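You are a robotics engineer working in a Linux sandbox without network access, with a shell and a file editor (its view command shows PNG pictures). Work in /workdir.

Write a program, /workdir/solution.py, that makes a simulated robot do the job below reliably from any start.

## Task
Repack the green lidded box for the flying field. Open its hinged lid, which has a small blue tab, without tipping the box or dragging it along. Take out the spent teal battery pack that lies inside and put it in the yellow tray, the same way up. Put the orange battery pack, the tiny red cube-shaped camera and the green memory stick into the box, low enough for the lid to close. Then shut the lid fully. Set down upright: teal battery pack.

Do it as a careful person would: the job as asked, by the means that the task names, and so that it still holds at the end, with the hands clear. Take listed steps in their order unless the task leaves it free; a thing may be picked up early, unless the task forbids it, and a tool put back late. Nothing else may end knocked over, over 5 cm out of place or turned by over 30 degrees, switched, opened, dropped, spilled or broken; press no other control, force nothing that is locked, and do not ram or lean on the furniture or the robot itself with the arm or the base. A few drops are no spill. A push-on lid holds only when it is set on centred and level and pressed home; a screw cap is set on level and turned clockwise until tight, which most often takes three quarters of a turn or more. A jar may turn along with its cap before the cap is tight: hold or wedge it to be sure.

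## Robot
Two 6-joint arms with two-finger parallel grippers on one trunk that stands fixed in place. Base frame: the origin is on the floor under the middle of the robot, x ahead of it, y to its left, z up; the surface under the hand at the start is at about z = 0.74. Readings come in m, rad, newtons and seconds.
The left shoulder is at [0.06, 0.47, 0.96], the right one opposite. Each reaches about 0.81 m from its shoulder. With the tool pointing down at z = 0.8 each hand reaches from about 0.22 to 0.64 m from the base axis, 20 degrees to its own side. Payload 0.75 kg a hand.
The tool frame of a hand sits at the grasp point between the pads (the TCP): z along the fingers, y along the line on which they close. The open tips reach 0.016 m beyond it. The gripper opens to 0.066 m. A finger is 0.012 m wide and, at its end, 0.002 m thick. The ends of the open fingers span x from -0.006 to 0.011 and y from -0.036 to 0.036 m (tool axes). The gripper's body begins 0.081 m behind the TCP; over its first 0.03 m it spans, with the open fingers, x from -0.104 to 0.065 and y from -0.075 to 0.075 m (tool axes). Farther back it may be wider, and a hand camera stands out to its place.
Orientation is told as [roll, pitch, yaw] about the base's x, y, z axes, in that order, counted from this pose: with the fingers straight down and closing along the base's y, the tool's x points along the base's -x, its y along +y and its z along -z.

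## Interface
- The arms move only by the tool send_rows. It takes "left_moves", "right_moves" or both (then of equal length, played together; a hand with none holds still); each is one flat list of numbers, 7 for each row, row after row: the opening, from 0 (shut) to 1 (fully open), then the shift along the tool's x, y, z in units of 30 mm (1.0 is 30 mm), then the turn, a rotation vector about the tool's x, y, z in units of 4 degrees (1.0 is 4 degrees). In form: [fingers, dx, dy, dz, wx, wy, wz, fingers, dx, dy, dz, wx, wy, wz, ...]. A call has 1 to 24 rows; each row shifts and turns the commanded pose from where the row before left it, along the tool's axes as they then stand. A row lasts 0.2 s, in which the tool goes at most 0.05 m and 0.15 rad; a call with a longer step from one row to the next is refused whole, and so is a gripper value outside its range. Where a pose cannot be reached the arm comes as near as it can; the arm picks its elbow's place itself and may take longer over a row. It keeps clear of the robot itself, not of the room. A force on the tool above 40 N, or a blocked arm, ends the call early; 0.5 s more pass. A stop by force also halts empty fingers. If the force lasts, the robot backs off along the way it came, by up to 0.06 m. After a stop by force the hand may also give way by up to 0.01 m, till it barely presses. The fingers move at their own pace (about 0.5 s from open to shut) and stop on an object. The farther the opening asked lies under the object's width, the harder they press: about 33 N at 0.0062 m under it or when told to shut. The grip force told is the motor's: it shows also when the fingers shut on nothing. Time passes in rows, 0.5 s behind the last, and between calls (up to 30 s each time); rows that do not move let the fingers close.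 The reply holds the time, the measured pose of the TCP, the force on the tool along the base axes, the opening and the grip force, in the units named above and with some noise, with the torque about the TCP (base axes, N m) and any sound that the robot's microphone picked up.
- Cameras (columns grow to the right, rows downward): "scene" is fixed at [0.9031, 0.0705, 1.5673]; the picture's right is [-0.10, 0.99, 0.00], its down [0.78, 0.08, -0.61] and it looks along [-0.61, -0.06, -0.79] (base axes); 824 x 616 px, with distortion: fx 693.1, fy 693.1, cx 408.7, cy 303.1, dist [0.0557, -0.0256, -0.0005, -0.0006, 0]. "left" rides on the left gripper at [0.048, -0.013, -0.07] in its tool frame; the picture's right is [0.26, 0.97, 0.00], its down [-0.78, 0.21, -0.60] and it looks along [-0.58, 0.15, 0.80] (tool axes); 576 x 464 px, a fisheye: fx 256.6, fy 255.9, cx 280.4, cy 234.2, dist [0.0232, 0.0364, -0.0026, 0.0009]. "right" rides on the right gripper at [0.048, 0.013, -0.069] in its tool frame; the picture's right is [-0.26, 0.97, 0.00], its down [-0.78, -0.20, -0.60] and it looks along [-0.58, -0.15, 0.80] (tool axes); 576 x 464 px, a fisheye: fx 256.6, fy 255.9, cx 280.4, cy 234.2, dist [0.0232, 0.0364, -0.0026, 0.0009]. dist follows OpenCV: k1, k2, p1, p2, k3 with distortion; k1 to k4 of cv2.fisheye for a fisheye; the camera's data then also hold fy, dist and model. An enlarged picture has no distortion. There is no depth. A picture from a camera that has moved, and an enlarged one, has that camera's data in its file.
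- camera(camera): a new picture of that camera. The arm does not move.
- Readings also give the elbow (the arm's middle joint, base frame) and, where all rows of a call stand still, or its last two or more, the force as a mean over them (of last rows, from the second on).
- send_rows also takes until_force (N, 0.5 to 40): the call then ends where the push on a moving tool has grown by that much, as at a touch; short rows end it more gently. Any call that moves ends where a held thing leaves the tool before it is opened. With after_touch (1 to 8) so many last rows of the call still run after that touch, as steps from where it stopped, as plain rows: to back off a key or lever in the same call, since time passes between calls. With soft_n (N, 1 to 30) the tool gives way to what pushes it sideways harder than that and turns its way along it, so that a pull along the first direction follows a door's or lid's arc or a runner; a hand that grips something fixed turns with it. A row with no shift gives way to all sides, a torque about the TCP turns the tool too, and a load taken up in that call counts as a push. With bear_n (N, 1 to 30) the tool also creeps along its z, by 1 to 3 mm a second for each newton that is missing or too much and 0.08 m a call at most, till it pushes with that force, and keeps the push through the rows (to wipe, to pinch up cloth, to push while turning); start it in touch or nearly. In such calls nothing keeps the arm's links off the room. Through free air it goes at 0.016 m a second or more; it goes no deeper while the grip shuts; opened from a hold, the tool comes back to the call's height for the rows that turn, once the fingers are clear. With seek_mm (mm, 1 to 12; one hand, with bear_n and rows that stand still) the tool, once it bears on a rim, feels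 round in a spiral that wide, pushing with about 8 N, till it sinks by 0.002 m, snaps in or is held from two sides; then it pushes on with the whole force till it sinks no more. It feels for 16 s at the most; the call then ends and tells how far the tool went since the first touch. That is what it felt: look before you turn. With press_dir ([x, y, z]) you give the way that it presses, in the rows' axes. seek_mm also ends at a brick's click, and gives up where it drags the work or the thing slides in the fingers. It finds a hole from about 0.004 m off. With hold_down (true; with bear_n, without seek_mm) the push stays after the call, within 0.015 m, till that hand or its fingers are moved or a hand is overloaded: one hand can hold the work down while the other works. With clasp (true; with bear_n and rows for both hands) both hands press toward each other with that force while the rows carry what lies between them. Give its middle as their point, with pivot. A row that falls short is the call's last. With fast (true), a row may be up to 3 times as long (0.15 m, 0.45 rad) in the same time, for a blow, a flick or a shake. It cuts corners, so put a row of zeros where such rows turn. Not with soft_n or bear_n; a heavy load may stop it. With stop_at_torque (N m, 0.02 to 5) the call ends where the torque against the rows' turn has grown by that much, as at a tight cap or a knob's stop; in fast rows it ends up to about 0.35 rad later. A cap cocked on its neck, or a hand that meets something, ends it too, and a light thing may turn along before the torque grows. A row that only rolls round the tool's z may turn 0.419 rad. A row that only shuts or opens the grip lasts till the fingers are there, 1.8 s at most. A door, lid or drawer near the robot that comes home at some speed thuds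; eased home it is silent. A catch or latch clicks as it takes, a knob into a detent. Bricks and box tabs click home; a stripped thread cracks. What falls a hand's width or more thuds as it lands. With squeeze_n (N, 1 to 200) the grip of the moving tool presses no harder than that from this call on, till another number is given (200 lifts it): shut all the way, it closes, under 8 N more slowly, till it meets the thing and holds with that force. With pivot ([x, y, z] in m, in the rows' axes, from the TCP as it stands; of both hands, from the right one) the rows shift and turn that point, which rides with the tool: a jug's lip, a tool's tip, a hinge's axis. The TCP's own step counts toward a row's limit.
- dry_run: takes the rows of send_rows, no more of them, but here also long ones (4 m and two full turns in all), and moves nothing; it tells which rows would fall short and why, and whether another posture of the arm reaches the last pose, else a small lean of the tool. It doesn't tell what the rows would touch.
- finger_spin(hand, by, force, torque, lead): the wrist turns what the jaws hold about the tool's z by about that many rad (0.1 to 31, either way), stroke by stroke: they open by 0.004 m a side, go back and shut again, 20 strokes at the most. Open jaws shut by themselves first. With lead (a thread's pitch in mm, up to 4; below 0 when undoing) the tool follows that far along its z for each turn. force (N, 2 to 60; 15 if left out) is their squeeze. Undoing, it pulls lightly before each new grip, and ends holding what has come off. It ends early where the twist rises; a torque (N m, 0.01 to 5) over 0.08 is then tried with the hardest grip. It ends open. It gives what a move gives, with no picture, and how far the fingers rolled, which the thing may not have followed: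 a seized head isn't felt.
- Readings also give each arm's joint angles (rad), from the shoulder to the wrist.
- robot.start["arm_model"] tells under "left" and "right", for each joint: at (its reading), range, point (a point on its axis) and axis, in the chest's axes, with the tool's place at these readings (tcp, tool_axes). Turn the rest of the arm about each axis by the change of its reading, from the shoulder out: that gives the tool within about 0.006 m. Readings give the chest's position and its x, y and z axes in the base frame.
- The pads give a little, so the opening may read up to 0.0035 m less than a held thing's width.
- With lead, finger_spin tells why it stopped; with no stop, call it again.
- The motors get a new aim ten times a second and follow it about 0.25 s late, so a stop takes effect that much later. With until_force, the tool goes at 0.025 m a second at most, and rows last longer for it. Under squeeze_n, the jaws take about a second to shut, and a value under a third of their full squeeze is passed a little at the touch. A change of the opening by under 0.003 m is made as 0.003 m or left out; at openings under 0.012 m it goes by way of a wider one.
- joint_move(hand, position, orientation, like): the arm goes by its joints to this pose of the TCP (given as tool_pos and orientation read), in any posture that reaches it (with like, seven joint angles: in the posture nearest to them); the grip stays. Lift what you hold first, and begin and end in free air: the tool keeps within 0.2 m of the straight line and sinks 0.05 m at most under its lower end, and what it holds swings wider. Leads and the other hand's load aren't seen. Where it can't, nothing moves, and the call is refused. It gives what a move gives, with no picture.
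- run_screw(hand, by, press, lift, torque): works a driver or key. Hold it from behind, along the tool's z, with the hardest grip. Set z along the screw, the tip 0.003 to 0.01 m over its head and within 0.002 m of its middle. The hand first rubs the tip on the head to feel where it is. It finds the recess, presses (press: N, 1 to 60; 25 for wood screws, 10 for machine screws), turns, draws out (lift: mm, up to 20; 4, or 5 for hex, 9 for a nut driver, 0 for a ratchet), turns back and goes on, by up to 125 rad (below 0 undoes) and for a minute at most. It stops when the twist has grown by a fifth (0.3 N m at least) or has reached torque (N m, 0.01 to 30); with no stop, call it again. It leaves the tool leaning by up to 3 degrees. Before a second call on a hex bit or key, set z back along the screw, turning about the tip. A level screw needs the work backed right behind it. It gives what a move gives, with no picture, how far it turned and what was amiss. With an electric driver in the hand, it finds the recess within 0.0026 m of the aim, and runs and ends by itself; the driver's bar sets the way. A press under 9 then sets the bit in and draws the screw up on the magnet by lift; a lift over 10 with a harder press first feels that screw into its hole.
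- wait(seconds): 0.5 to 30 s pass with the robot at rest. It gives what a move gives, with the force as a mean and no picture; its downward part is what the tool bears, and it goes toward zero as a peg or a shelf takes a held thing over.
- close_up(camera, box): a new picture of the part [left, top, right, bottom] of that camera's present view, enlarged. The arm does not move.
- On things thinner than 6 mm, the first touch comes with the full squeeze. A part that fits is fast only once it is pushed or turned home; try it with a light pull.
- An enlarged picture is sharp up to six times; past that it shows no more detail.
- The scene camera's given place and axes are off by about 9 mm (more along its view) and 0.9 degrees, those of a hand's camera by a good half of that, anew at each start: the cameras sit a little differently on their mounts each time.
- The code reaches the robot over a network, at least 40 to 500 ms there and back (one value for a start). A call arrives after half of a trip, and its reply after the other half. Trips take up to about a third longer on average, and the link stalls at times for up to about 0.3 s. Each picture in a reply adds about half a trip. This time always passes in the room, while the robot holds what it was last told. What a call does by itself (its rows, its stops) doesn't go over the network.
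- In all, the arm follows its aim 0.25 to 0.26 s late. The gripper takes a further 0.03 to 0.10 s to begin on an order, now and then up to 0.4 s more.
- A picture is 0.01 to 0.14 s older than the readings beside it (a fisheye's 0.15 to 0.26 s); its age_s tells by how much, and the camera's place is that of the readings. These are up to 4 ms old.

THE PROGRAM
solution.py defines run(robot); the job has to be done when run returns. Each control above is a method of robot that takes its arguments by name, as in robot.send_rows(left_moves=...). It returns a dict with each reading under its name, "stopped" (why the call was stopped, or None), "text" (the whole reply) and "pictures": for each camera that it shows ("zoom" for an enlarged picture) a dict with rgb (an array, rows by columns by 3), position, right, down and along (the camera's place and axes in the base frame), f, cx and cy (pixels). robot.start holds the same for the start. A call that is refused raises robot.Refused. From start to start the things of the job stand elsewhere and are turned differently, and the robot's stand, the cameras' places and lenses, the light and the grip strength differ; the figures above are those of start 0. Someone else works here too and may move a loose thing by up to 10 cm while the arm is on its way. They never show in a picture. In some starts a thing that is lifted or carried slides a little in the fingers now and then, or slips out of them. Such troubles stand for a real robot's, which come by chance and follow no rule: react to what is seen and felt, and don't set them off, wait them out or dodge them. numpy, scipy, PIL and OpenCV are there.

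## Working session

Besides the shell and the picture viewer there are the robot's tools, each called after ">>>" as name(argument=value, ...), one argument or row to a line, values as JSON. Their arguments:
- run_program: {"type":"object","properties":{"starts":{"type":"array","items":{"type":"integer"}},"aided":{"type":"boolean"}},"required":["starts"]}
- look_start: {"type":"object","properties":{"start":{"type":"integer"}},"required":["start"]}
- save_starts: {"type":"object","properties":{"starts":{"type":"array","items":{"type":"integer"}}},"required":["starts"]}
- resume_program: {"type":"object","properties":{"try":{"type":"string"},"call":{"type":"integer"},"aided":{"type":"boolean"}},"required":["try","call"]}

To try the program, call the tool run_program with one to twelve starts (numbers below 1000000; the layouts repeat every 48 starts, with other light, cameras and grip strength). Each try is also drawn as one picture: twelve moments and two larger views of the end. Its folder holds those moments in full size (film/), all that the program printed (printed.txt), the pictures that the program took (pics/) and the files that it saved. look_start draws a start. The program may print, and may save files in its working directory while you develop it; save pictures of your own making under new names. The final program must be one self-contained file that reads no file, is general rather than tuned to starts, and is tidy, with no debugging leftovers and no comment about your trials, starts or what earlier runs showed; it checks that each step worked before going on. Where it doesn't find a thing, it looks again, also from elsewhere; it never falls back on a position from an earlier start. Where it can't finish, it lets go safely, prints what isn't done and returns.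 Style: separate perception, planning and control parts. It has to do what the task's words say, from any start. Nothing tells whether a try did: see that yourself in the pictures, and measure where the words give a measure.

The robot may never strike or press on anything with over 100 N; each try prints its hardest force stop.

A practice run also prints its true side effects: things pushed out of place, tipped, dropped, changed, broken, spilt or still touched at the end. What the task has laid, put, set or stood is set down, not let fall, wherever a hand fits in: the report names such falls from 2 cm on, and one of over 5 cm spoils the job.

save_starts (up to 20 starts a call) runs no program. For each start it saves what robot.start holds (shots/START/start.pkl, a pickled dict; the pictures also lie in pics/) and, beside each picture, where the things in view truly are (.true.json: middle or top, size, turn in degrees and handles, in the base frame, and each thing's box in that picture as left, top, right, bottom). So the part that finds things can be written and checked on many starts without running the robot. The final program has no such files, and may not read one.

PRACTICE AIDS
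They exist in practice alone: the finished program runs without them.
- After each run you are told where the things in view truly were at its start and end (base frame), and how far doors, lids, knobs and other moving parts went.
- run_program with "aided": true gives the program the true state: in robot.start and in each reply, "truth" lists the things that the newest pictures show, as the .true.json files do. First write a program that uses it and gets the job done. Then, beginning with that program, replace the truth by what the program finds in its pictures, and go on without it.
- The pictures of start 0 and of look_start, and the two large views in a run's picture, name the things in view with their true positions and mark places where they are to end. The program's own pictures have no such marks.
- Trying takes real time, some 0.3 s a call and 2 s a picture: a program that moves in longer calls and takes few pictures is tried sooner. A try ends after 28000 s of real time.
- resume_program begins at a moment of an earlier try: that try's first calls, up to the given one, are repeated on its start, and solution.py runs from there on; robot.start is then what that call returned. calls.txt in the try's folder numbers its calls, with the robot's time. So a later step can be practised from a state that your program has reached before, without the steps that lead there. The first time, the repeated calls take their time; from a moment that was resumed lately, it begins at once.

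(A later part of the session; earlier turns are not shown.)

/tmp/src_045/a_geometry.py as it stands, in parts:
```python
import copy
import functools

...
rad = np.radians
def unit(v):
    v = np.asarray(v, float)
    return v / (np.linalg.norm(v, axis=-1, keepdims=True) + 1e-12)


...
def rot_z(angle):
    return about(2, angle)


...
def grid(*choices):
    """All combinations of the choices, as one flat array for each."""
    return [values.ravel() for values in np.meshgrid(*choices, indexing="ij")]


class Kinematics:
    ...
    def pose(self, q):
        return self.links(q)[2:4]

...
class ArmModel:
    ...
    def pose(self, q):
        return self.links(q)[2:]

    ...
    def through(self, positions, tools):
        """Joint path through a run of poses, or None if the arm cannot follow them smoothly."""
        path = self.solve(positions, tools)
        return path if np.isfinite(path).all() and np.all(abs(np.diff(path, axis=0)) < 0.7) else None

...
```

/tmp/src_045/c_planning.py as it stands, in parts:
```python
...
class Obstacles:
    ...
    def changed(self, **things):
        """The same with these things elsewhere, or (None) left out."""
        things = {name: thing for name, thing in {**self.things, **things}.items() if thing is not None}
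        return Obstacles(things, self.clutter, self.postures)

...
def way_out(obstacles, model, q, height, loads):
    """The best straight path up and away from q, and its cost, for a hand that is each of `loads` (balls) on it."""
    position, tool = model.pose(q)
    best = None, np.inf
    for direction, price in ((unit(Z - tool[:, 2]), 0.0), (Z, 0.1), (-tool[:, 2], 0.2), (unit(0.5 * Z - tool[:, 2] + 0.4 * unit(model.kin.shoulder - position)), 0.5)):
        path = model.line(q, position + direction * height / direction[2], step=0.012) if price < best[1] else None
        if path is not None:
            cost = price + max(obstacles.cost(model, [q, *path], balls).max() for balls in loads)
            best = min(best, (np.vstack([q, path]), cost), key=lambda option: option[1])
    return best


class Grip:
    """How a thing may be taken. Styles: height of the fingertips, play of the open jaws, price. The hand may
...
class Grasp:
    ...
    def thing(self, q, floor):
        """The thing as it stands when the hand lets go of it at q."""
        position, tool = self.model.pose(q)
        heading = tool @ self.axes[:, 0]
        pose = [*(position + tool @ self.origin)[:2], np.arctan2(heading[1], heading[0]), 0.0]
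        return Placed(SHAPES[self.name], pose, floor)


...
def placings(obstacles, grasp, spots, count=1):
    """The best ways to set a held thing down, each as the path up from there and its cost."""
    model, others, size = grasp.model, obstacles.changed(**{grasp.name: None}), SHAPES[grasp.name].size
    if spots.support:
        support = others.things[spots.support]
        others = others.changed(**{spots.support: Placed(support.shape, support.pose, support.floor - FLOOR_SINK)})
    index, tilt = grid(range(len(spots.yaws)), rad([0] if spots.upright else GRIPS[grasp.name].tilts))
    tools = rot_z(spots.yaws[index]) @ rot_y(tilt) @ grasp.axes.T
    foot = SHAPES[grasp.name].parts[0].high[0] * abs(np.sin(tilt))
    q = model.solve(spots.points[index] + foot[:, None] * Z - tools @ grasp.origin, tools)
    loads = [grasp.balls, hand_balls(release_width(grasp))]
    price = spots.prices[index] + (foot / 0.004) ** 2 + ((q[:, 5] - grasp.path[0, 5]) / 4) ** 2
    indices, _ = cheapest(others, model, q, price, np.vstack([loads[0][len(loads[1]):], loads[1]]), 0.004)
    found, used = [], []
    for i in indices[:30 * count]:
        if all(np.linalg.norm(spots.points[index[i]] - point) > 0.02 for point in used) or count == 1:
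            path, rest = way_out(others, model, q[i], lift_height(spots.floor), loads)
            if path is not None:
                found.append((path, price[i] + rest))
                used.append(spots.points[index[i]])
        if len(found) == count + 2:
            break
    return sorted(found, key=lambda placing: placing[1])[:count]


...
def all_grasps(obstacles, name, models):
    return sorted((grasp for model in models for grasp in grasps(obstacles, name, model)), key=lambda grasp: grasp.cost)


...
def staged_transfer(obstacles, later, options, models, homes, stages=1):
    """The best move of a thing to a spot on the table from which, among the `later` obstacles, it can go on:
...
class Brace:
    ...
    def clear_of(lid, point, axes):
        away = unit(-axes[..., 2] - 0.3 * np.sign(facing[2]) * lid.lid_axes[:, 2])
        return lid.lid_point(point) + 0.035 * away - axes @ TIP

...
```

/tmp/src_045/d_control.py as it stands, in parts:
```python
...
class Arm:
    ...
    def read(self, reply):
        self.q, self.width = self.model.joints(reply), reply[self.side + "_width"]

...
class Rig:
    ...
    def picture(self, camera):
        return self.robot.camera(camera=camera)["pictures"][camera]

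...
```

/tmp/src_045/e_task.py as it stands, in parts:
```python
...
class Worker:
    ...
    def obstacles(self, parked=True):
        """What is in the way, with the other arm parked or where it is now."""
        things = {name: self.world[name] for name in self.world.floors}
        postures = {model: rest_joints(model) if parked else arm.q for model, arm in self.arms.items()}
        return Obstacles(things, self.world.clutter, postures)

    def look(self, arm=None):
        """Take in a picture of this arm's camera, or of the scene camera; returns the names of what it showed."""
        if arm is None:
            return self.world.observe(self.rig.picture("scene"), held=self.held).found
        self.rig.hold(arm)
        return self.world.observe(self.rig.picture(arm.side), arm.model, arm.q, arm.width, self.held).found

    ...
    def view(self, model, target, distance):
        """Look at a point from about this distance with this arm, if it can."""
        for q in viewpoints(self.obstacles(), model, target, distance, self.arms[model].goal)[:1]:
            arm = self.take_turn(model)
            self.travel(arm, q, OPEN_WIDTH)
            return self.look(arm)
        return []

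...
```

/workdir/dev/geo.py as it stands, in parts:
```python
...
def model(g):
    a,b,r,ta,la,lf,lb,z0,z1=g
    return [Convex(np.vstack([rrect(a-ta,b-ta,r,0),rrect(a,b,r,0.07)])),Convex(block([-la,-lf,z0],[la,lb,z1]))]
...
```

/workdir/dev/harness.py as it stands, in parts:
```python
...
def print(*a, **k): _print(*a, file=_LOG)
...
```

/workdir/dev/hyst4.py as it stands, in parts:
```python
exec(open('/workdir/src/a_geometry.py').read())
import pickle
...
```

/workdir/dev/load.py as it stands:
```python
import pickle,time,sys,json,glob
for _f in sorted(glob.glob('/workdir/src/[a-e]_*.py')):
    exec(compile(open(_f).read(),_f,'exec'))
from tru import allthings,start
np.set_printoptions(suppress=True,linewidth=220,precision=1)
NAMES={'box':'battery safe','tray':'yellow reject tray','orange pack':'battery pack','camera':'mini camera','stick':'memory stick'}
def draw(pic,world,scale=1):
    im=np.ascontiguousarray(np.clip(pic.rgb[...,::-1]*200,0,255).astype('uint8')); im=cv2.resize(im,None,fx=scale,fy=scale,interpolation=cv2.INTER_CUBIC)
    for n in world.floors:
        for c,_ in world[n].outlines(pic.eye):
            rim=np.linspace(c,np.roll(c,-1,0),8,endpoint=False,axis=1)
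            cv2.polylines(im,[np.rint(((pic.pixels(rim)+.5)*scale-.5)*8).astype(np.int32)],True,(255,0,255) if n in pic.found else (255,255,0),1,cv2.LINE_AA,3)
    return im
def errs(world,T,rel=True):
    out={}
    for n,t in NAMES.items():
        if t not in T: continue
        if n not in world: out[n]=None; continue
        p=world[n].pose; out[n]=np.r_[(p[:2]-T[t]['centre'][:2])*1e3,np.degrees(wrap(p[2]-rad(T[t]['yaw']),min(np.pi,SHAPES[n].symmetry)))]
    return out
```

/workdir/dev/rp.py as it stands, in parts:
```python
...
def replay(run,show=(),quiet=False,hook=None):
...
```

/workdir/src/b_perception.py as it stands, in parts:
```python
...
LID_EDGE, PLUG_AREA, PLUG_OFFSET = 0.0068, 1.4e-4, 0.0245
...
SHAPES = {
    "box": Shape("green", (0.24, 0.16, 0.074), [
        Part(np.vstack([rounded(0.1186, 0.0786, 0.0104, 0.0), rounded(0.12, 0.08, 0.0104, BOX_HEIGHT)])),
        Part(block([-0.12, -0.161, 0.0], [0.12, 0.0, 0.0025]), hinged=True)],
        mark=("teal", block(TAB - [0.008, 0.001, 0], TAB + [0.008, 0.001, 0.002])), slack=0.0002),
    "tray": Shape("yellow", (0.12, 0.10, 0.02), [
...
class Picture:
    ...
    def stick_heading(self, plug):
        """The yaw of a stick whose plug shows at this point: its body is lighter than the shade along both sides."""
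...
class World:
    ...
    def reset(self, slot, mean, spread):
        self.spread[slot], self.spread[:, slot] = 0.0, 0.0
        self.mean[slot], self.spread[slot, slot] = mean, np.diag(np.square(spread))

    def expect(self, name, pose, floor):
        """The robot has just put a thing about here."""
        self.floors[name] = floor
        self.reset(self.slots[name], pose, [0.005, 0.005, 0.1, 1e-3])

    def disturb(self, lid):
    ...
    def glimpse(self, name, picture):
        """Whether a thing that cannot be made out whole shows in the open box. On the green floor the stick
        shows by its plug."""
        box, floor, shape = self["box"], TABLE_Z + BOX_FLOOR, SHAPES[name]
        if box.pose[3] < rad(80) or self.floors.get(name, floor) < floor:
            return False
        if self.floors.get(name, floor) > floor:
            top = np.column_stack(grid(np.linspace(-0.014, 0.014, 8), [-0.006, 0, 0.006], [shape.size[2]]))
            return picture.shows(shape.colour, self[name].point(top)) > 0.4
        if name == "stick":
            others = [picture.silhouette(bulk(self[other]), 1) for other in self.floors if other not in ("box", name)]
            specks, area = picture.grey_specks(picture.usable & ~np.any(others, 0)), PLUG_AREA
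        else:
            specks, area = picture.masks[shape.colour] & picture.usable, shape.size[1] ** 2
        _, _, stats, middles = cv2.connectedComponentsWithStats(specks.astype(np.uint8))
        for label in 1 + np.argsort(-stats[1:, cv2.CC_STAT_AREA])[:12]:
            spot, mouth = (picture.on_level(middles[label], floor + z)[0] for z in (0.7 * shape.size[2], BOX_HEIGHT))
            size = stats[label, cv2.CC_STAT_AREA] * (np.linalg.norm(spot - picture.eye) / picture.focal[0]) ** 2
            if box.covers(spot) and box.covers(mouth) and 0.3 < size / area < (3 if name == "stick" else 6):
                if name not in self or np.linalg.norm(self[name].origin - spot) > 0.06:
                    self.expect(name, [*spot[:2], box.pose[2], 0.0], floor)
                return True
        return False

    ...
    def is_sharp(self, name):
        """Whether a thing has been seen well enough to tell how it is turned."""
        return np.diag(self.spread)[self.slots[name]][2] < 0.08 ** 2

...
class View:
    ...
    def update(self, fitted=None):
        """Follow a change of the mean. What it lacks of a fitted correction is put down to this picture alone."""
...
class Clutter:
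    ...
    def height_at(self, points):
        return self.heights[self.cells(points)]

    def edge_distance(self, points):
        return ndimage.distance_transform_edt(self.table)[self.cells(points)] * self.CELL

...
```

```bash
cd /workdir && cat dev/sk2.py; cat dev/harness.py; cat dev/rd.py; cat dev/ok.py; ls runs | tail -30
```

```text
from load import *
D=[d for f in sorted(glob.glob('/tmp/sk_*.pkl')) for d in pickle.load(open(f,'rb'))]
for d in D:
    d['pic'].rgb=d['pic'].rgb.astype(np.float32); d['box']=Placed(SHAPES['box'],*d['things']['box'])
    d['c']=np.array(d['true']['centre'])+np.r_[d['box'].pose[:2]-d['truebox']['centre'][:2],0]; d['yaw']=rad(d['true']['yaw'])
if __name__=='__main__':
    ims=[]
    for d in D:
        p=d['pic']
        if not p.fisheye: continue
        x,y=np.meshgrid(np.arange(-0.045,0.045,0.0005),np.arange(-0.035,0.035,0.0005))
        pts=d['c']*[1,1,0]+np.stack([x,y,0*x+0.751],-1)@rot_z(d['yaw']).T; px=p.pixels(pts).reshape(*x.shape,2).astype(np.float32)
        im=np.clip(cv2.remap(p.rgb,px[...,0],px[...,1],cv2.INTER_LINEAR)[...,::-1]*300,0,255).astype('uint8').copy()
        cv2.putText(im,'%s %d %.0f'%(d['run'][9:],d['call'],np.linalg.norm(p.eye-d['c'])*100),(2,10),0,.4,(255,255,255)); ims.append(im)
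    print(len(D),len(ims))
    while len(ims)%8: ims.append(0*ims[0])
    cv2.imwrite('/workdir/v/a.png',np.vstack([np.hstack(ims[i:i+8]) for i in range(0,len(ims),8)]))

# ---- development harness ----
import pickle as _pk, time as _tm, traceback as _tb
np.set_printoptions(suppress=True, linewidth=250, precision=1)
_LOG = open('log.txt', 'w', buffering=1)
_TXT = open('texts.txt', 'w', buffering=1)
_print = print
def print(*a, **k): _print(*a, file=_LOG)
_S = dict(truth={}, events=[], calls=0, last=None, worker=None)
_NM = {'box':'battery safe','tray':'yellow reject tray','orange pack':'orange','teal pack':'teal','camera':'mini camera','stick':'memory stick'}
def _note(reply):
    for t in reply.get('truth') or []:
        n = t['name']
        if n == 'battery pack': n = 'teal' if max(t['size'][2], sorted(t['size'])[1]) > 0.041 else 'orange'
        _S['truth'][n] = t
def _state():
    T = _S['truth']
    if 'battery safe' not in T: return ''
    b = T['battery safe']; _S.setdefault('b0', np.array(b['centre']))
    return 'box %s y%.0f t%.0f lid %.1f' % ((np.array(b['centre']) - _S['b0']) * 1e3, b['yaw'], b['tilt'], T.get('battery safe lid', {}).get('now', -1))
def trace(*a):
    r = _S['last']
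    print('[%d]' % _S['calls'], *a, '|', *(['F', np.array(r['right_wrist_force']).round(), np.array(r['left_wrist_force']).round()] if r and a[0] in ('catch','press') else []), _state())
class _Spy:
    def __init__(s, robot): s.r, s.start, s.Refused = robot, robot.start, robot.Refused; _note(s.start)
    def __getattr__(s, k):
        def f(**kw):
            _S['calls'] += 1
            r = getattr(s.r, k)(**kw); _note(r)
            if 'left_tool_pos' in r:
                _S['last'] = r; _print('[%d]' % _S['calls'], k, r['text'], file=_TXT)
                x = [l for l in r['text'].split('\n') if l and not l.startswith(('left', 'right', 'chest', 't:', 'stops so far'))]
                if x or r['stopped']: print('[%d]' % _S['calls'], '!!', (r['stopped'] or '')[:110], x if not r['stopped'] else [l for l in x if r['stopped'] not in l], np.array(r['right_wrist_force']).round(), np.array(r['left_wrist_force']).round(), _state())
            return r
        return f
def _c(x): return x.side if isinstance(x, ArmModel) else dict(held=x.name, side=x.model.side, corners=x.corners, origin=x.origin, axes=x.axes) if isinstance(x, Grasp) else x
def _wrap(name):
    old = getattr(World, name)
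    def f(self, *a, **k):
        out = old(self, *a, **k)
        _S['events'].append((name, [_c(x) for x in a], {n: _c(x) for n, x in k.items()}, dict(_S['truth']), _S['calls']))
        if name == 'observe':
            T = _S['truth']; s = ''
            for n in out.found:
                if n == 'seam': s += ' seam'; continue
                p = self[n].pose; t = T.get(_NM[n])
                if t is None: s += ' %s(%.0f,%.0f,%.0f)' % (n[:3], p[0]*1e3, p[1]*1e3, np.degrees(p[2])); continue
                c = np.array(t['centre'][:2]); y = rad(t['yaw'])
                if n == 'camera': y -= np.pi / 2; c = c - 0.0055 * np.array([np.cos(y), np.sin(y)])
                s += ' %s(%.0f,%.0f,%.0f)' % (n[:3], *(p[:2] - c) * 1e3, np.degrees(wrap(p[2] - y, 2*np.pi if n in ('box','camera') else np.pi)))
                if n == 'box': s += 'lid%.1f/%.1f' % (np.degrees(p[3]), T.get('battery safe lid', {}).get('now', -1))
            print('[%d]' % _S['calls'], 'see', a[1].side if len(a) > 1 and a[1] else 'scene', s)
        return out
    setattr(World, name, f)
for _n in ('observe', 'below_seam', 'disturb', 'expect', 'forget'): _wrap(_n)
_run = run
def run(robot):
    t0 = _tm.time()
    try: _run(_Spy(robot))
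    except Exception: _tb.print_exc(file=_LOG); _print(_tb.format_exc()[-300:])
    print('calls', _S['calls'], 'real %.0f' % (_tm.time() - t0), 'sim', _S['last'] and _S['last']['t'], _state())
    st = {k: v for k, v in robot.start.items() if k != 'pictures'}
    _pk.dump((st, _S['events']), open('events.pkl', 'wb'))
# replay diff: rd.py RUN_startS ...
from rp import *
import io,contextlib,re
for run in sys.argv[1:]:
    buf=io.StringIO()
    with contextlib.redirect_stdout(buf): replay(run+'/',[])
    new=[l for l in buf.getvalue().split('\n') if l]
    old=[l.rstrip() for l in open(f'/workdir/runs/{run}/log.txt') if re.match(r'\[\d+\] see ',l)]
    out=[]
    for a,b in zip(old,new):
        A,B=(set(re.findall(r' (\w{3})[(?]',x)) for x in (a,b))
        if A!=B: out.append('%s%s -%s +%s'%(a.split()[0],a.split()[2][0],','.join(A-B),','.join(B-A)))
    print(run,'; '.join(out),flush=True)
# true end state: ok.py RUN
import sys,pickle,glob,re,numpy as np
for f in sorted(glob.glob(f'/workdir/runs/{sys.argv[1]}_start*/events.pkl'),key=lambda f:int(re.search(r'start(\d+)',f)[1])):
    st,ev=pickle.load(open(f,'rb')); T=ev[-1][3]; s=re.search(r'start(\d+)',f)[1]
    def loc(n,h):
        a=np.radians(T[h]['yaw']); d=np.array(T[n]['centre'])-T[h]['centre']; return 1e3*np.array([d[0]*np.cos(a)+d[1]*np.sin(a),-d[0]*np.sin(a)+d[1]*np.cos(a),T[n]['centre'][2]-0.74])
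    o=[]
    for n,h in (('teal','yellow reject tray'),('orange','battery safe'),('mini camera','battery safe'),('memory stick','battery safe')):
        if n not in T: o.append(n+' ?'); continue
        o.append('%s(%.0f,%.0f,%.0f)'%(n[-6:],*loc(n,h))+('TILT%.0f'%T[n]['tilt'] if T[n]['tilt']>2 else ''))
    tilt=max(e[3]['battery safe']['tilt'] for e in ev if 'battery safe' in e[3])
    tr=[e[3]['yellow reject tray']['centre'] for e in ev if 'yellow reject tray' in e[3]]
    print(s,*o,'lid',T['battery safe lid']['now'],'boxtilt',tilt,'tray moved %.0f'%(1e3*np.linalg.norm(np.subtract(tr[0],tr[-1]))))
042_start42
042_start43
043_start44
043_start45
043_start46
043_start47
044_start11
044_start18
044_start24
044_start25
044_start28
044_start3
044_start36
044_start37
044_start39
044_start40
044_start42
044_start46
045_start48
045_start51
045_start52
045_start57
045_start63
045_start67
045_start70
045_start71
045_start74
045_start75
045_start91
045_start93
```

```bash
cd /workdir && python - <<'EOF'
import re
p='src/b_perception.py'; s=open(p).read()
old='''                if name not in self or np.linalg.norm(self[name].origin - spot) > 0.06:
                    self.expect(name, [*spot[:2], box.pose[2], 0.0], floor)
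                return True
'''
new='''                yaw, contrast = picture.stick_heading(spot) if name == "stick" and picture.fisheye else (0.0, 0.0)
                if contrast > 0.08:
                    self.expect(name, [*(spot - PLUG_OFFSET * rot_z(yaw) @ X)[:2], yaw, 0.0], floor, yaw_spread=0.05)
                elif name not in self or np.linalg.norm(self[name].origin - spot) > 0.06:
                    self.expect(name, [*spot[:2], box.pose[2], 0.0], floor)
                return True
'''
assert old in s; s=s.replace(old,new)
old='''    def expect(self, name, pose, floor):
        """The robot has just put a thing about here."""
        self.floors[name] = floor
        self.reset(self.slots[name], pose, [0.005, 0.005, 0.1, 1e-3])
'''
new='''    def expect(self, name, pose, floor, yaw_spread=0.1):
        """A thing is about here: the robot has just put it down, or has had a glimpse of it."""
        self.floors[name] = floor
        self.reset(self.slots[name], pose, [0.005, 0.005, yaw_spread, 1e-3])
'''
assert old in s; s=s.replace(old,new)
open(p,'w').write(s)
EOF
cat dev/load.py; cat dev/rp.py; cat dev/fs.py; grep -l "stick has slipped\|SETBACK.*stick" runs/04*/log.txt runs/03*/log.txt; grep -H "!!.*\(left the\|slip\|leaves\)" runs/04*/log.txt | cut -c1-200 | head -40
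```

```text
import pickle,time,sys,json,glob
for _f in sorted(glob.glob('/workdir/src/[a-e]_*.py')):
    exec(compile(open(_f).read(),_f,'exec'))
from tru import allthings,start
np.set_printoptions(suppress=True,linewidth=220,precision=1)
NAMES={'box':'battery safe','tray':'yellow reject tray','orange pack':'battery pack','camera':'mini camera','stick':'memory stick'}
def draw(pic,world,scale=1):
    im=np.ascontiguousarray(np.clip(pic.rgb[...,::-1]*200,0,255).astype('uint8')); im=cv2.resize(im,None,fx=scale,fy=scale,interpolation=cv2.INTER_CUBIC)
    for n in world.floors:
        for c,_ in world[n].outlines(pic.eye):
            rim=np.linspace(c,np.roll(c,-1,0),8,endpoint=False,axis=1)
            cv2.polylines(im,[np.rint(((pic.pixels(rim)+.5)*scale-.5)*8).astype(np.int32)],True,(255,0,255) if n in pic.found else (255,255,0),1,cv2.LINE_AA,3)
    return im
def errs(world,T,rel=True):
    out={}
    for n,t in NAMES.items():
        if t not in T: continue
        if n not in world: out[n]=None; continue
        p=world[n].pose; out[n]=np.r_[(p[:2]-T[t]['centre'][:2])*1e3,np.degrees(wrap(p[2]-rad(T[t]['yaw']),min(np.pi,SHAPES[n].symmetry)))]
    return out
# replay perception: rp.py RUN [calls to draw...]   (env Q=1: only large errors)
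from load import *
import os,types
NM={'box':'battery safe','tray':'yellow reject tray','orange pack':'orange','teal pack':'teal','camera':'mini camera','stick':'memory stick'}
def replay(run,show=(),quiet=False,hook=None):
    st,ev=pickle.load(open(glob.glob(f'/workdir/runs/{run}'+('' if run.endswith('/') else '*/')+'events.pkl')[0],'rb'))
    M={k:ArmModel(st,k) for k in('left','right')}; w=World(list(M.values())); ims=[]
    def c(x):
        if isinstance(x,str) and x in M: return M[x]
        if isinstance(x,dict) and 'held' in x: return types.SimpleNamespace(name=x['held'],model=M[x['side']],corners=x['corners'],origin=x['origin'],axes=x['axes'])
        return x
    for name,a,k,T,call in ev:
        a=[c(x) for x in a]; k={n:c(x) for n,x in k.items()}
        if hook: hook(w,name,a,k,call)
        if name=='disturb' and k: a,k=[k['lid']],{}
        if name=='seam_height': name='below_seam'
        out=getattr(w,name)(*a,**k)
        if name!='observe': continue
        s=''; bad=False
        b=w['box'].pose[:2]-T['battery safe']['centre'][:2] if 'box' in w and 'battery safe' in T else np.zeros(2)
        for n in out.found:
            if n=='seam': s+=' seam'; continue
            p=w[n].pose; t=T.get(NM[n])
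            if t is None: s+=' %s?'%n[:3]; continue
            cc=np.array(t['centre'][:2]); y=rad(t['yaw'])
            if n=='camera': y-=np.pi/2; cc=cc-0.0055*np.array([np.cos(y),np.sin(y)])
            e=(p[:2]-cc-(b if n!='box' else 0))*1e3; ey=np.degrees(wrap(p[2]-y,2*np.pi if n in('box','camera') else np.pi))
            s+=' %s(%.0f,%.0f,%.0f)'%(n[:3],*e,ey); bad|=np.hypot(*e)>(15 if n=='box' else 10) or abs(ey)>5
            if n=='box':
                L=T.get('battery safe lid',{}).get('now',-1); s+='lid%.1f/%.1f'%(np.degrees(p[3]),L); bad|=abs(np.degrees(p[3])-L)>(1 if L<5 else 4)
        if bad and call>0 or not quiet or call in show: print(run,call,a[1].side if len(a)>1 and a[1] else 'scene',s)
        if call in show:
            im=draw(out,w); im[~out.usable]=im[~out.usable]//2+np.uint8([60,0,0]); ims.append(cv2.resize(im,(int(im.shape[1]*464/im.shape[0]),464),interpolation=cv2.INTER_AREA))
        if show and call>=max(show): break
    if ims:
        rows=[np.hstack(ims[i:i+3]) for i in range(0,len(ims),3)]; W=max(r.shape[1] for r in rows)
        cv2.imwrite('/workdir/v/a.png',np.vstack([np.pad(r,((0,0),(0,W-r.shape[1]),(0,0))) for r in rows]))
    return w
if __name__=='__main__':
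    replay(sys.argv[1],[int(a) for a in sys.argv[2:]],quiet=bool(os.environ.get('Q')) or len(sys.argv)>2)
# summary of full runs: fs.py RUN [starts] ; V=1 for more
import sys,glob,re,os
for f in sorted(glob.glob(f'/workdir/runs/{sys.argv[1]}_start*/log.txt'),key=lambda f:int(re.search(r'start(\d+)',f)[1])):
    s=re.search(r'start(\d+)',f)[1]
    if len(sys.argv)>2 and s not in sys.argv[2:]: continue
    out=[]
    for l in open(f):
        l=l.rstrip(); m=re.match(r'\[(\d+)\] (\S+) ?(.*)',l)
        if not m:
            if l.startswith(('Not done','The box','calls','  File','Trace')) or 'Error' in l: out.append(l[:150])
            continue
        n,k,r=m.groups(); a=r.split('|')[0].strip()
        if k=='SETBACK': out.append(f'<{n} {a[:70]}>')
        elif k=='!!':
            if 'heard' in a and a.startswith('['): out.append('{%s %s}'%(n,re.search(r"heard: ([^']*)",a)[1][:25]))
            else: out.append('{%s %s}'%(n,a[:60]))
        elif k=='pick':
            w=a.split(); out.append(f"{w[0][:3]}:{'L' if 'left' in a else 'R'}{w[-3]}/{w[-2]}"+('S' if w[-1]=='True' else ''))
        elif k=='stroke': w=a.split(); out.append(f'lid{w[2]}:{w[0][0].upper()}{w[1]}')
        elif k=='clamp' and float(a.split()[0])>20: out.append('catch')
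    print(s,re.sub(r'(<\d+ ([^>]*)>)( <\d+ \2>)+',r'\1xN',' '.join(out)).replace('The box is repacked and shut.','OK').replace('; the commanded pose','')[:700])
runs/041_start24/log.txt
runs/042_start37/log.txt
runs/042_start39/log.txt
runs/044_start39/log.txt
runs/045_start52/log.txt
runs/038_start4/log.txt
runs/039_start11/log.txt
runs/039_start12/log.txt
runs/039_start7/log.txt
runs/041_start22/log.txt:[193] !! stopped in row 15 (left hand): the held thing left the tool; the commanded pose is now the measured one [] [ 1. -1. -1.] [-2.  1. -0.] box [-6.  5.  0.] y3 t0 lid 105
runs/041_start28/log.txt:[165] !! stopped in row 19 (right hand): the held thing left the tool; the commanded pose is now the measured one ['heard: thud'] [0. 2. 1.] [-1. -0.  1.] box [0. 4. 0.] y3 t0
runs/042_start41/log.txt:[98] !! stopped in row 13 (right hand): the held thing left the tool; the commanded pose is now the measured one [] [-5. -4. -1.] [ 5. -2.  4.] box [-2.  8.  0.] y4 t0 lid 105
runs/043_start44/log.txt:[99] !! stopped in row 10 (right hand): the held thing left the tool; the commanded pose is now the measured one [] [4. 4. 1.] [ 5. -2.  5.] box [2. 1. 0.] y2 t0 lid 105.2
runs/043_start44/log.txt:[149] !! stopped in row 8 (right hand): the held thing left the tool; the commanded pose is now the measured one [] [2. 1. 1.] [-0.  0. -0.] box [3. 1. 0.] y2 t0 lid 105.2
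runs/043_start46/log.txt:[206] !! stopped in row 12 (right hand): the held thing left the tool; the commanded pose is now the measured one [] [1. 0. 0.] [ 3. -1.  3.] box [-5.  5.  0.] y2 t0 lid 105.3
runs/045_start48/log.txt:[33] !! stopped in row 10 (left hand): the held thing left the tool; the commanded pose is now the measured one [] [1. 2. 1.] [ 3. -8.  1.] box [0. 0. 0.] y0 t0 lid -0.0
```

```bash
cd /workdir && export OMP_NUM_THREADS=1 && python dev/fs.py 041 22 24 28; python dev/fs.py 042 37 39 41; python dev/fs.py 043;  python dev/fs.py 044 39; python dev/fs.py 045 48 52; for r in 041 042 043; do python dev/ok.py $r; done | cut -c1-160; awk 'length>120 {print FILENAME": "FNR": "length}' src/*.py
```

```text
22 catch lid58:R2.4 lid105:R2.8 tea:R6.2/6.4 ora:L0.9/11.3 cam:L51.8/58.4 sti:L3.6/11.6 {193 stopped in row 15 (left hand): the held thing left the tool;} <193 the left arm was stopped> sti:L1.4/8.1 lid58:L0.5 lid0:L1.8 {249 click} OK calls 260 real 803 sim 511.5 box [-7.  6.  0.] y3 t0 lid -0.0
24 catch lid58:R2.7 lid105:R1.7 tea:R2.0/2.2 ora:R1.9/9.5 cam:R2.2/6.8 sti:L14.4/20.1S <178 the stick does not lie as planned> <178 no way to move it>xN Not done: putting the stick in the box; checking the contents; shutting the lid calls 181 real 537 sim 326.0 box [-4.  5.  0.] y3 t0 lid 106.4
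28 catch lid58:R4.9 lid105:R1.5 tea:R2.1/2.2 ora:R0.7/8.6 cam:R1.5/7.6 <154 the camera does not lie as planned> cam:R5.3/9.7 {165 stopped in row 19 (right hand): the held thing left the tool} <165 the right arm was stopped> <171 no way to move it>xN Not done: putting the camera in the box; putting the stick in the box; checking the contents; shutting the lid calls 173 real 555 sim 335.0 box [0. 4. 0.] y3 t0 lid 104.6
37 catch lid58:R4.4 lid105:R3.1 tea:R4.5/4.9 ora:R2.2/12.0 <121 the orange pack does not lie as planned> ora:R2.4/11.9 cam:R4.5/13.5 sti:L0.0/19.8S sti:R10.9/19.2 <238 the stick is not where it was set down> lid58:L2.1 lid0:L14.6 {260 click} OK calls 271 real 838 sim 566.5 box [-4.  6.  0.] y3 t0 lid -0.0
39 catch lid58:R4.4 lid105:L4.7 tea:L0.5/1.8S tea:R0.0/0.3 ora:L2.2/6.0 cam:L51.6/53.6 sti:L0.4/0.9 <212 the stick is not where it was> sti:L0.0/0.9 lid58:L0.5 lid0:L1.3 {263 click} OK calls 274 real 828 sim 561.8 box [0. 5. 0.] y2 t0 lid -0.0
41 catch lid58:R3.0 lid105:R1.8 tea:R2.5/3.2 {98 stopped in row 13 (right hand): the held thing left the tool} <98 the right arm was stopped> tea:R1.2/1.9 ora:R2.8/9.4 cam:L0.0/6.8S cam:R0.2/5.8 sti:R1.2/3.8 lid58:L0.8 lid0:L5.1 {268 click} OK calls 277 real 804 sim 533.8 box [-3.  9.  0.] y3 t0 lid -0.0
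44 catch lid58:R2.0 lid105:R1.0 tea:R0.1/0.3 {99 stopped in row 10 (right hand): the held thing left the tool} <99 the right arm was stopped> tea:R0.1/0.3 ora:R0.0/4.4 <133 the orange pack is not where it was> ora:R2.6/7.0 {149 stopped in row 8 (right hand): the held thing left the tool;} <149 the right arm was stopped> ora:R0.0/4.4 cam:R1.5/3.0 sti:R0.1/1.0 lid58:L6.4 lid0:R1.9 {259 click} OK calls 268 real 896 sim 605.9 box [2. 3. 0.] y2 t0 lid -0.0
45 catch lid58:R3.0 lid105:R1.2 tea:R0.7/0.9 ora:R0.1/7.0 cam:L5.1/11.5S cam:R0.2/2.9 sti:R1.4/3.1 lid58:L0.7 lid0:L2.0 {260 click} OK calls 269 real 847 sim 562.7 box [-3.  6.  0.] y3 t0 lid -0.0
46 catch lid58:R2.3 lid105:R1.9 tea:R3.0/3.8 ora:R28.6/35.8 <123 the orange pack does not lie as planned> ora:R21.5/28.1 <126 the orange pack does not lie as planned> ora:R14.6/24.5 cam:L0.2/6.8S <163 the camera does not lie as planned> cam:R4.6/10.3 sti:R1.4/4.6 {206 stopped in row 12 (right hand): the held thing left the tool} <206 the right arm was stopped> sti:R0.4/3.4 lid58:L1.1 lid0:L6.2 {260 click} OK calls 270 real 911 sim 625.1 box [-6.  8.  0.] y1 t0 lid -0.0
47 catch lid58:R2.8 lid105:R1.1 tea:R0.2/0.8 <93 the teal pack is not where it was> tea:R0.2/0.5 ora:R0.8/6.3 cam:L0.2/3.6S cam:R0.4/2.5 sti:R0.5/1.2 lid58:L0.7 lid0:R3.0 {255 click} OK calls 263 real 730 sim 479.9 box [-5.  3.  0.] y2 t0 lid -0.0
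39 catch lid58:R4.3 lid105:L4.7 tea:L4.9/7.7 ora:L3.3/6.2 <113 the orange pack does not lie as planned> ora:L3.8/6.3 cam:L0.1/2.3 sti:L0.7/1.6 <172 the stick does not lie as planned> sti:L1.3/3.0 lid58:L0.5 lid0:L1.3 {218 click} OK calls 229 real 846 sim 504.0 box [0. 1. 0.] y3 t0 lid -0.0
48 ora:L0.0/12.6S {33 stopped in row 10 (left hand): the held thing left the tool;} <33 the left arm was stopped> ora:L0.0/12.3S cam:L0.6/10.4S catch lid58:R3.2 lid105:R3.2 tea:R4.8/5.3 ora:R2.1/12.0 cam:R1.1/8.4 sti:L1.0/11.5 lid58:L0.8 lid0:L2.8 {304 click} OK calls 315 real 1380 sim 651.7 box [-7. 10.  0.] y6 t0 lid -0.0
52 catch lid58:R2.3 lid105:R2.5 tea:R5.4/6.0 ora:R0.7/9.6 cam:L2.5/11.7 sti:L0.0/10.9 <178 the stick does not lie as planned> sti:L1.2/11.2 lid58:L0.6 lid0:L2.3 {221 click} OK calls 232 real 1040 sim 478.9 box [-4.  5.  0.] y3 t0 lid -0.0
3 teal(-3,1,26) orange(-162,-32,19) camera(-166,154,9)  stick(-77,165,4) lid 107.2 boxtilt 1 tray moved 0
21 teal(-6,2,26) orange(61,18,23) camera(-69,-16,13)  stick(2,39,8) lid -0.0 boxtilt 1 tray moved 0
22 teal(-4,2,26) orange(28,-14,23) camera(-39,-17,13)  stick(-67,20,8)TILT180 lid -0.0 boxtilt 1 tray moved 1
23 teal(-0,0,26) orange(10,36,23) camera(-30,-18,13)  stick(-62,14,8) lid -0.0 boxtilt 1 tray moved 0
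24 teal(-3,-1,26) orange(43,16,23) camera(-42,39,13)  stick(-55,106,4) lid 106.4 boxtilt 1 tray moved 0
25 teal(1,0,26) orange(16,-0,23) camera(-57,4,13)  stick(-304,-17,4) lid 105.4 boxtilt 1 tray moved 0
26 teal(-3,-0,26) orange(58,16,23) camera(-80,-17,13)  stick(-58,31,8) lid -0.0 boxtilt 1 tray moved 3
27 teal(4,3,26) orange(25,17,23) camera(-33,-40,13)  stick(-49,17,8) lid -0.0 boxtilt 1 tray moved 1
28 teal(0,-2,26) orange(39,-0,23) camera(-141,17,9)  stick(-286,126,4) lid 104.6 boxtilt 1 tray moved 0
29 teal(2,2,26) orange(61,20,23) camera(-58,1,13)  stick(-11,40,8) lid -0.0 boxtilt 1 tray moved 1
30 teal(-1,0,26) orange(45,1,23) camera(-21,20,13)  stick(-33,-32,8) lid -0.0 boxtilt 1 tray moved 0
31 teal(-9,-0,26) orange(61,21,23) camera(-69,-18,13)  stick(-12,20,8) lid -0.0 boxtilt 1 tray moved 0
32 teal(1,-1,26) orange(61,16,23) camera(-69,-21,13)  stick(19,-37,8) lid -0.0 boxtilt 1 tray moved 2
33 teal(2,1,26) orange(61,16,23) camera(-27,-17,13)  stick(-76,39,8) lid -0.0 boxtilt 1 tray moved 1
34 teal(-5,3,26) orange(59,18,23) camera(-40,-42,13)  stick(-11,20,8) lid -0.0 boxtilt 1 tray moved 0
35 teal(-0,-1,26) orange(29,20,23) camera(-49,58,13)  stick(-51,-7,8) lid -0.0 boxtilt 1 tray moved 1
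36 teal(-1,3,26) orange(61,1,23) camera(-14,34,13)  stick(-48,-20,8) lid -0.0 boxtilt 1 tray moved 2
37 teal(4,-3,26) orange(12,16,23) camera(-39,-18,13)  stick(-57,47,8) lid -0.0 boxtilt 1 tray moved 0
38 teal(0,-1,26) orange(-62,-16,23) camera(36,-19,13)  stick(-0,25,8) lid -0.0 boxtilt 1 tray moved 0
39 teal(0,-1,26) orange(31,-0,23) camera(-47,32,13)  stick(-63,-20,8) lid -0.0 boxtilt 1 tray moved 0
40 teal(0,-0,26) orange(-59,22,23) camera(-63,223,9)  stick(-148,158,4) lid 105.9 boxtilt 1 tray moved 0
41 teal(2,-1,26) orange(47,18,23) camera(-29,37,13)  stick(-83,-18,8) lid -0.0 boxtilt 1 tray moved 0
42 teal(1,-2,26) orange(-63,-16,23) camera(-192,135,9)  stick(-199,35,4) lid 107.3 boxtilt 1 tray moved 1
43 teal(-0,1,26) orange(-56,-16,23) camera(76,-38,13)  stick(33,23,8) lid -0.0 boxtilt 1 tray moved 0
44 teal(1,-1,26) orange(-60,-19,21)TILT90 camera(77,-17,13)  stick(30,19,8) lid -0.0 boxtilt 1 tray moved 5
45 teal(1,-1,26) orange(-55,-14,23) camera(60,32,13)  stick(20,-17,8) lid -0.0 boxtilt 1 tray moved 0
46 teal(-2,0,26) orange(-29,38,23) camera(34,3,13)  stick(-35,-17,8)TILT180 lid -0.0 boxtilt 0 tray moved 1
47 teal(3,1,26) orange(-60,-19,23) camera(23,35,13)  stick(-3,-16,8) lid -0.0 boxtilt 1 tray moved 0
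src/b_perception.py: 553: 122
src/c_planning.py: 175: 124
src/c_planning.py: 213: 167
src/c_planning.py: 227: 122
src/c_planning.py: 235: 124
src/c_planning.py: 464: 122
src/c_planning.py: 484: 123
src/c_planning.py: 578: 124
src/c_planning.py: 598: 125
src/e_task.py: 142: 393
src/e_task.py: 488: 132
```

```bash
cd /workdir/dev && export OMP_NUM_THREADS=1 && cat > sk3.py <<'EOF'
# glimpse of the stick on replays: sk3.py RUN_startS...
from rp import *
import io,contextlib
for run in sys.argv[1:]:
    buf=io.StringIO()
    with contextlib.redirect_stdout(buf): w=replay(run+'/',[])
    L=[l for l in buf.getvalue().split('\n') if ' sti' in l]
    import re
    print(run,' '.join('%s%s%s'%(l.split()[1],l.split()[2][0],re.search(r' sti(\S+)',l)[1]) for l in L[-4:]),w.is_sharp('stick'),flush=True)
EOF
(python sk3.py 045_start48 045_start51 045_start52 045_start57 045_start63 045_start67 > /tmp/a1.txt &  python sk3.py 045_start70 045_start71 045_start74 045_start75 041_start22 043_start46 > /tmp/a2.txt; wait); cat /tmp/a1.txt /tmp/a2.txt
```

```text
045_start48 257l(5,-1,-0) 262l(5,-1,-0) 279l(4,-2,-2) 282s(4,-2,-2) True
045_start51 110s(2,-3,0) 217l(-0,-5,1) 239l(-3,2,2) 242s(-4,2,2) True
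045_start52 178l(1,-1,0) 181l(1,-1,0) 188l(2,-1,0) 204l(4,-1,0) True
045_start57 156l(-1,6,1) 183l(-1,6,0) 190l(-1,6,0) 210l(2,-6,1) True
045_start63 178r(-4,-4,1) 185r(-4,-4,1) 202r(-5,1,-4) 205s(-5,1,-4) True
045_start67 179r(-2,-5,0) 186r(-2,-6,0) 201r(-0,-5,-1) 204s(-1,-6,-1) True
045_start70 180l(-2,8,0) 187l(-1,8,0) 206l(-7,1,1) 209s(-7,1,1) False
045_start71 231r(3,6,0) 238r(4,7,0) 258r(3,6,-1) 261s(3,6,-1) True
045_start74 223r(-5,-6,0) 227r(-5,-7,0) 241r(-2,-6,-3) 244s(-2,-6,-3) True
045_start75 125r(5,1,0) 187r(5,2,0) 193r(6,3,0) 210r(5,2,-1) True
041_start22 202l(-5,7,-0) 209l(-5,7,-0) 227l(-5,-1,3) 230s(-5,-1,3) True
043_start46 213r(-6,-7,1) 219r(-6,-8,0) 235r(4,1,-1) 238s(4,1,-1) True
```

```bash
cd /workdir && grep -n "stick_heading\|yaw_spread" src/*.py && awk 'length>120 {print FILENAME":"FNR": "$0}' src/*.py | cut -c1-220; grep -n "trace(" src/*.py | cut -c1-150; python -m pyflakes --version; python -m flake8 --version; python -m pylint --version
```

```text
src/b_perception.py:253:    def stick_heading(self, plug):
src/b_perception.py:351:    def expect(self, name, pose, floor, yaw_spread=0.1):
src/b_perception.py:354:        self.reset(self.slots[name], pose, [0.005, 0.005, yaw_spread, 1e-3])
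src/b_perception.py:426:                yaw, contrast = picture.stick_heading(spot) if name == "stick" and picture.fisheye else (0.0, 0.0)
src/b_perception.py:428:                    self.expect(name, [*(spot - PLUG_OFFSET * rot_z(yaw) @ X)[:2], yaw, 0.0], floor, yaw_spread=0.05)
src/b_perception.py:553:         _, _, stats, middles = cv2.connectedComponentsWithStats((picture.masks["teal"] & picture.usable).astype(np.uint8))
src/c_planning.py:175:         middle = first + random.uniform(0, 1, 6) * np.subtract(last, first) + random.normal(0, 0.25, 6) * [1, 1, 1, 0, 1, 0]
src/c_planning.py:213:     for direction, price in ((unit(Z - tool[:, 2]), 0.0), (Z, 0.1), (-tool[:, 2], 0.2), (unit(0.5 * Z - tool[:, 2] + 0.4 * unit(model.kin.shoulder - position)), 0.5)):
src/c_planning.py:227:         self.leans, self.skews, self.tilts = (sorted({*angles, *np.negative(angles)}) for angles in (leans, skews, tilts))
src/c_planning.py:235:     "stick": Grip([(0.0012, 0.016, 0), (0.0012, 0.009, 1.2)], [0, 6, 12], [0, 12, 24, 36], [0, -0.008, 0.008], [0, 10, 20]),
src/c_planning.py:464:     early = staged_transfer(obstacles, later, all_grasps(obstacles, name, models) if shielded > 12 else [], models, homes)
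src/c_planning.py:484:     safe = obstacles.clutter.edge_distance(middles) > np.minimum(obstacles.clutter.edge_distance(middles[0]) - 0.003, 0.04)
src/c_planning.py:578:     heading, tilt, spin = grid(rad(np.arange(0, 360, 15)), rad([8, 20, 32, 44, 52, 60, 70, 80, 90]), rad([0, 90, 180, 270]))
src/c_planning.py:598:         path = model.through(np.vstack([clear_of(lids[0], track[0], first), positions, clear_of(lids[-1], track[-1], last)]),
src/e_task.py:142:         trace("catch", self.box.local(self.pry.point(self.front.tip, q))[2].round(4) * 1e3, self.box.local(self.pry.point(self.front.tip)) * 1e3, round(self.heights()[1] * 1e3, 1), self.box.local(self.
src/e_task.py:488:         if not any(grasp.name in look() for look in (lambda: worker.look(arm), lambda: worker.view(arm.model, thing.origin, 0.24))):
src/e_task.py:133:        trace("below", round(below * 1e3, 1))
src/e_task.py:142:        trace("catch", self.box.local(self.pry.point(self.front.tip, q))[2].round(4) * 1e3, self.box.local(self.pry.point(self.front
src/e_task.py:149:        trace("clamp", force, down)
src/e_task.py:292:        trace("stroke", arm.side, round(stroke.cost, 1), round(np.degrees(target)))
src/e_task.py:300:        trace("led", arm.lag(TIP) * 1e3)
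src/e_task.py:312:            trace("press", force, self.world["box"].local(arm.point(TIP)) * 1e3)
src/e_task.py:387:            trace("nudge", name, arm.side, round(stroke.cost, 1))
src/e_task.py:412:        trace("pick", name, arm.side, grasp.choice, round(grasp.cost, 1), round(transfer.cost, 1), transfer.staged)
src/e_task.py:427:        trace("down", arm.lag(TIP) * 1e3)
src/e_task.py:432:        trace("shut", round(arm.width * 1e3, 1), arm.lag(TIP) * 1e3)
src/e_task.py:460:                trace("placing", [(round(c, 1), f) for c, _, f in found])
src/e_task.py:475:            trace("touch", arm.lag(TIP) * 1e3, round(arm.width * 1e3, 1))
src/e_task.py:515:                trace("SETBACK", setback, "" if isinstance(setback, Setback) else _tb.format_exc())
python3.13: No module named pyflakes
python3.13: No module named flake8
python3.13: No module named pylint
```

```bash
cd /workdir && cp -r src /tmp/src_pre046 && python - <<'EOF'
def sub(p, pairs):
    s=open(p).read()
    for a,b in pairs:
        assert s.count(a)==1,(p,a,s.count(a))
        s=s.replace(a,b)
    open(p,'w').write(s)
sub('src/a_geometry.py',[('import copy\n','''"""Repack the green lidded box: open it, move the teal pack to the tray, put the new things in, and shut it."""

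import copy
''')])
sub('src/b_perception.py',[('''        _, _, stats, middles = cv2.connectedComponentsWithStats((picture.masks["teal"] & picture.usable).astype(np.uint8))
''','''        blue = picture.masks["teal"] & picture.usable
        _, _, stats, middles = cv2.connectedComponentsWithStats(blue.astype(np.uint8))
''')])
sub('src/c_planning.py',[
('''        middle = first + random.uniform(0, 1, 6) * np.subtract(last, first) + random.normal(0, 0.25, 6) * [1, 1, 1, 0, 1, 0]
''','''        middle = first + random.uniform(0, 1, 6) * np.subtract(last, first)
        middle += random.normal(0, 0.25, 6) * [1, 1, 1, 0, 1, 0]
'''),
('''    best = None, np.inf
    for direction, price in ((unit(Z - tool[:, 2]), 0.0), (Z, 0.1), (-tool[:, 2], 0.2), (unit(0.5 * Z - tool[:, 2] + 0.4 * unit(model.kin.shoulder - position)), 0.5)):
''','''    back, inward, best = -tool[:, 2], unit(model.kin.shoulder - position), (None, np.inf)
    for direction, price in ((unit(Z + back), 0.0), (Z, 0.1), (back, 0.2), (unit(Z / 2 + back + 0.4 * inward), 0.5)):
'''),
('''        self.leans, self.skews, self.tilts = (sorted({*angles, *np.negative(angles)}) for angles in (leans, skews, tilts))
''','''        self.leans, self.skews, self.tilts = (sorted({*turns, *np.negative(turns)}) for turns in (leans, skews, tilts))
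'''),
('''    "stick": Grip([(0.0012, 0.016, 0), (0.0012, 0.009, 1.2)], [0, 6, 12], [0, 12, 24, 36], [0, -0.008, 0.008], [0, 10, 20]),
''','''    "stick": Grip([(0.0012, 0.016, 0), (0.0012, 0.009, 1.2)],
                  [0, 6, 12], [0, 12, 24, 36], [0, -0.008, 0.008], [0, 10, 20]),
'''),
('''    early = staged_transfer(obstacles, later, all_grasps(obstacles, name, models) if shielded > 12 else [], models, homes)
''','''    options = all_grasps(obstacles, name, models) if shielded > 12 else []
    early = staged_transfer(obstacles, later, options, models, homes)
'''),
('''    safe = obstacles.clutter.edge_distance(middles) > np.minimum(obstacles.clutter.edge_distance(middles[0]) - 0.003, 0.04)
    return runs[max(np.cumprod(inside & safe & (obstacles.clutter.height_at(middles) < 0.015)).sum() - 1, 0)]
''','''    to_edge, heights = obstacles.clutter.edge_distance(middles), obstacles.clutter.height_at(middles)
    safe = (to_edge > min(to_edge[0] - 0.003, 0.04)) & (heights < 0.015)
    return runs[max(np.cumprod(inside & safe).sum() - 1, 0)]
'''),
('''    heading, tilt, spin = grid(rad(np.arange(0, 360, 15)), rad([8, 20, 32, 44, 52, 60, 70, 80, 90]), rad([0, 90, 180, 270]))
''','''    heading, tilt, spin = rad(grid(np.arange(0, 360, 15), [8, 20, 32, 44, 52, 60, 70, 80, 90], [0, 90, 180, 270]))
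'''),
('''        path = model.through(np.vstack([clear_of(lids[0], track[0], first), positions, clear_of(lids[-1], track[-1], last)]),
                             np.array([first, *axes, last]))
''','''        positions = np.vstack([clear_of(lids[0], track[0], first), positions, clear_of(lids[-1], track[-1], last)])
        path = model.through(positions, np.array([first, *axes, last]))
'''),
])
sub('src/e_task.py',[
('''        if not any(grasp.name in look() for look in (lambda: worker.look(arm), lambda: worker.view(arm.model, thing.origin, 0.24))):
''','''        if grasp.name not in worker.look(arm) and grasp.name not in worker.view(arm.model, thing.origin, 0.24):
'''),
])
EOF
./mk.sh final && awk 'length>120' solution.py | head; python - <<'EOF'
# poor man's pyflakes: unused names
import ast,collections
src=open('/workdir/solution.py').read(); t=ast.parse(src)
names=collections.Counter()
for n in ast.walk(t):
    if isinstance(n,ast.Name) and isinstance(n.ctx,ast.Load): names[n.id]+=1
    if isinstance(n,ast.Attribute) and isinstance(n.ctx,ast.Load): names[n.attr]+=1
for n in ast.walk(t):
    if isinstance(n,(ast.FunctionDef,ast.ClassDef)) and not names[n.name] and not n.name.startswith('__'): print('unused def',n.name)
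    if isinstance(n,ast.Attribute) and isinstance(n.ctx,ast.Store) and not names[n.attr]: print('unused attr',n.attr,n.lineno)
    if isinstance(n,ast.FunctionDef):
        st={x.id:x.lineno for x in ast.walk(n) if isinstance(x,ast.Name) and isinstance(x.ctx,ast.Store)}
        st.update({a.arg:n.lineno for a in n.args.args if a.arg not in('self','cls')})
        ld={x.id for x in ast.walk(n) if isinstance(x,ast.Name) and isinstance(x.ctx,ast.Load)}
        for k,l in st.items():
            if k not in ld and k!='_': print('unused var',n.name,k,l)
for n in t.body:
    if isinstance(n,ast.Assign):
        for x in ast.walk(n):
            if isinstance(x,ast.Name) and isinstance(x.ctx,ast.Store) and not names[x.id]: print('unused const',x.id)
EOF
```

```text
2264 solution.py
unused var placings size 1327
```

```bash
cd /workdir && python - <<'EOF'
p='src/c_planning.py'; s=open(p).read()
a='''    model, others, size = grasp.model, obstacles.changed(**{grasp.name: None}), SHAPES[grasp.name].size
'''
b='''    model, others = grasp.model, obstacles.changed(**{grasp.name: None})
'''
if a in s: open(p,'w').write(s.replace(a,b))
EOF
./mk.sh final && cat dev/sims.sh && cd dev && export OMP_NUM_THREADS=1 && (timeout 500 python sim.py plain 3 0 1 2 3 4 5 > /tmp/s1.txt 2>&1 & timeout 500 python sim.py slip 1 6 7 8 9 10 11 > /tmp/s2.txt 2>&1; wait); cut -c1-220 /tmp/s1.txt /tmp/s2.txt
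```

```text
2264 solution.py
#!/bin/bash
# sims.sh tag "mode seed" ...
tag=$1; shift; export OMP_NUM_THREADS=1; cd /workdir/dev
for h in 0 1; do ( for ms in "$@"; do python sim.py $ms $(seq $h 2 47); done > /tmp/sim_${tag}_$h.txt 2>&1 ) & done; wait
plain 3 0 ora:L0.0/12.1S cam:L0.6/10.0S catch0.0 tea:R4.4/5.0 ora:R2.3/11.4 cam:R0.3/7.5 sti:L3.7/12.6 39s
plain 3 1 catch0.0 tea:L0.2/1.8S tea:R0.0/0.1 ora:L1.5/3.5 cam:L0.1/2.4 sti:L0.8/1.2 8s
plain 3 2 catch0.0 tea:R5.2/5.7 ora:R3.7/10.1 cam:L1.6/8.3 sti:L0.9/6.3 26s
plain 3 3 sti:L2.8/16.9S catch0.2 tea:R0.1/0.2 nudge17.2 ora:R7.8/10.5 cam:L7.2/12.8 sti:L3.3/12.7 24s
plain 3 4 catch0.0 tea:R4.7/5.2 ora:R0.7/8.9 cam:L3.7/11.9 sti:L1.3/8.1 39s
plain 3 5 catch0.0 tea:R0.3/0.4 ora:R1.1/4.9 cam:L0.1/3.6S cam:R0.4/3.4 sti:R0.3/0.3 10s
slip 1 6 catch0.0 tea:R2.7/3.2 ora:R0.8/7.9 SLIP(276,-25,42) ora:R1.6/12.7 cam:L0.9/7.4 sti:R2.0/5.1 25s
slip 1 7 catch0.0 tea:R2.6/2.7 SLIP(459,-136,167) tea:R1.6/1.6 ora:R1.0/7.1 cam:L0.1/6.7 sti:R3.3/4.1 28s
slip 1 8 catch0.0 tea:R2.0/2.8 SLIP(568,-175,133) tea:R5.2/5.3 ora:R1.0/6.1 cam:R0.8/5.1 sti:R0.2/1.3 15s
slip 1 9 catch0.0 tea:L2.4/4.2 ora:L6.2/8.0 cam:L3.0/3.8 SLIP(342,206,286) cam:L0.9/3.0 sti:L0.7/1.1 7s
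slip 1 10 catch0.3 tea:R3.1/3.5 ora:R1.2/7.8 cam:L0.0/7.2S cam:R0.0/7.1 sti:R0.1/6.3 SLIP(380,-61,343) sti:R0.6/5.6 23s
slip 1 11 catch0.0 tea:R1.9/2.0 ora:R1.8/7.4 cam:R1.7/6.9 SLIP(329,52,65) cam:R0.9/5.3 sti:R0.9/2.1 18s
```

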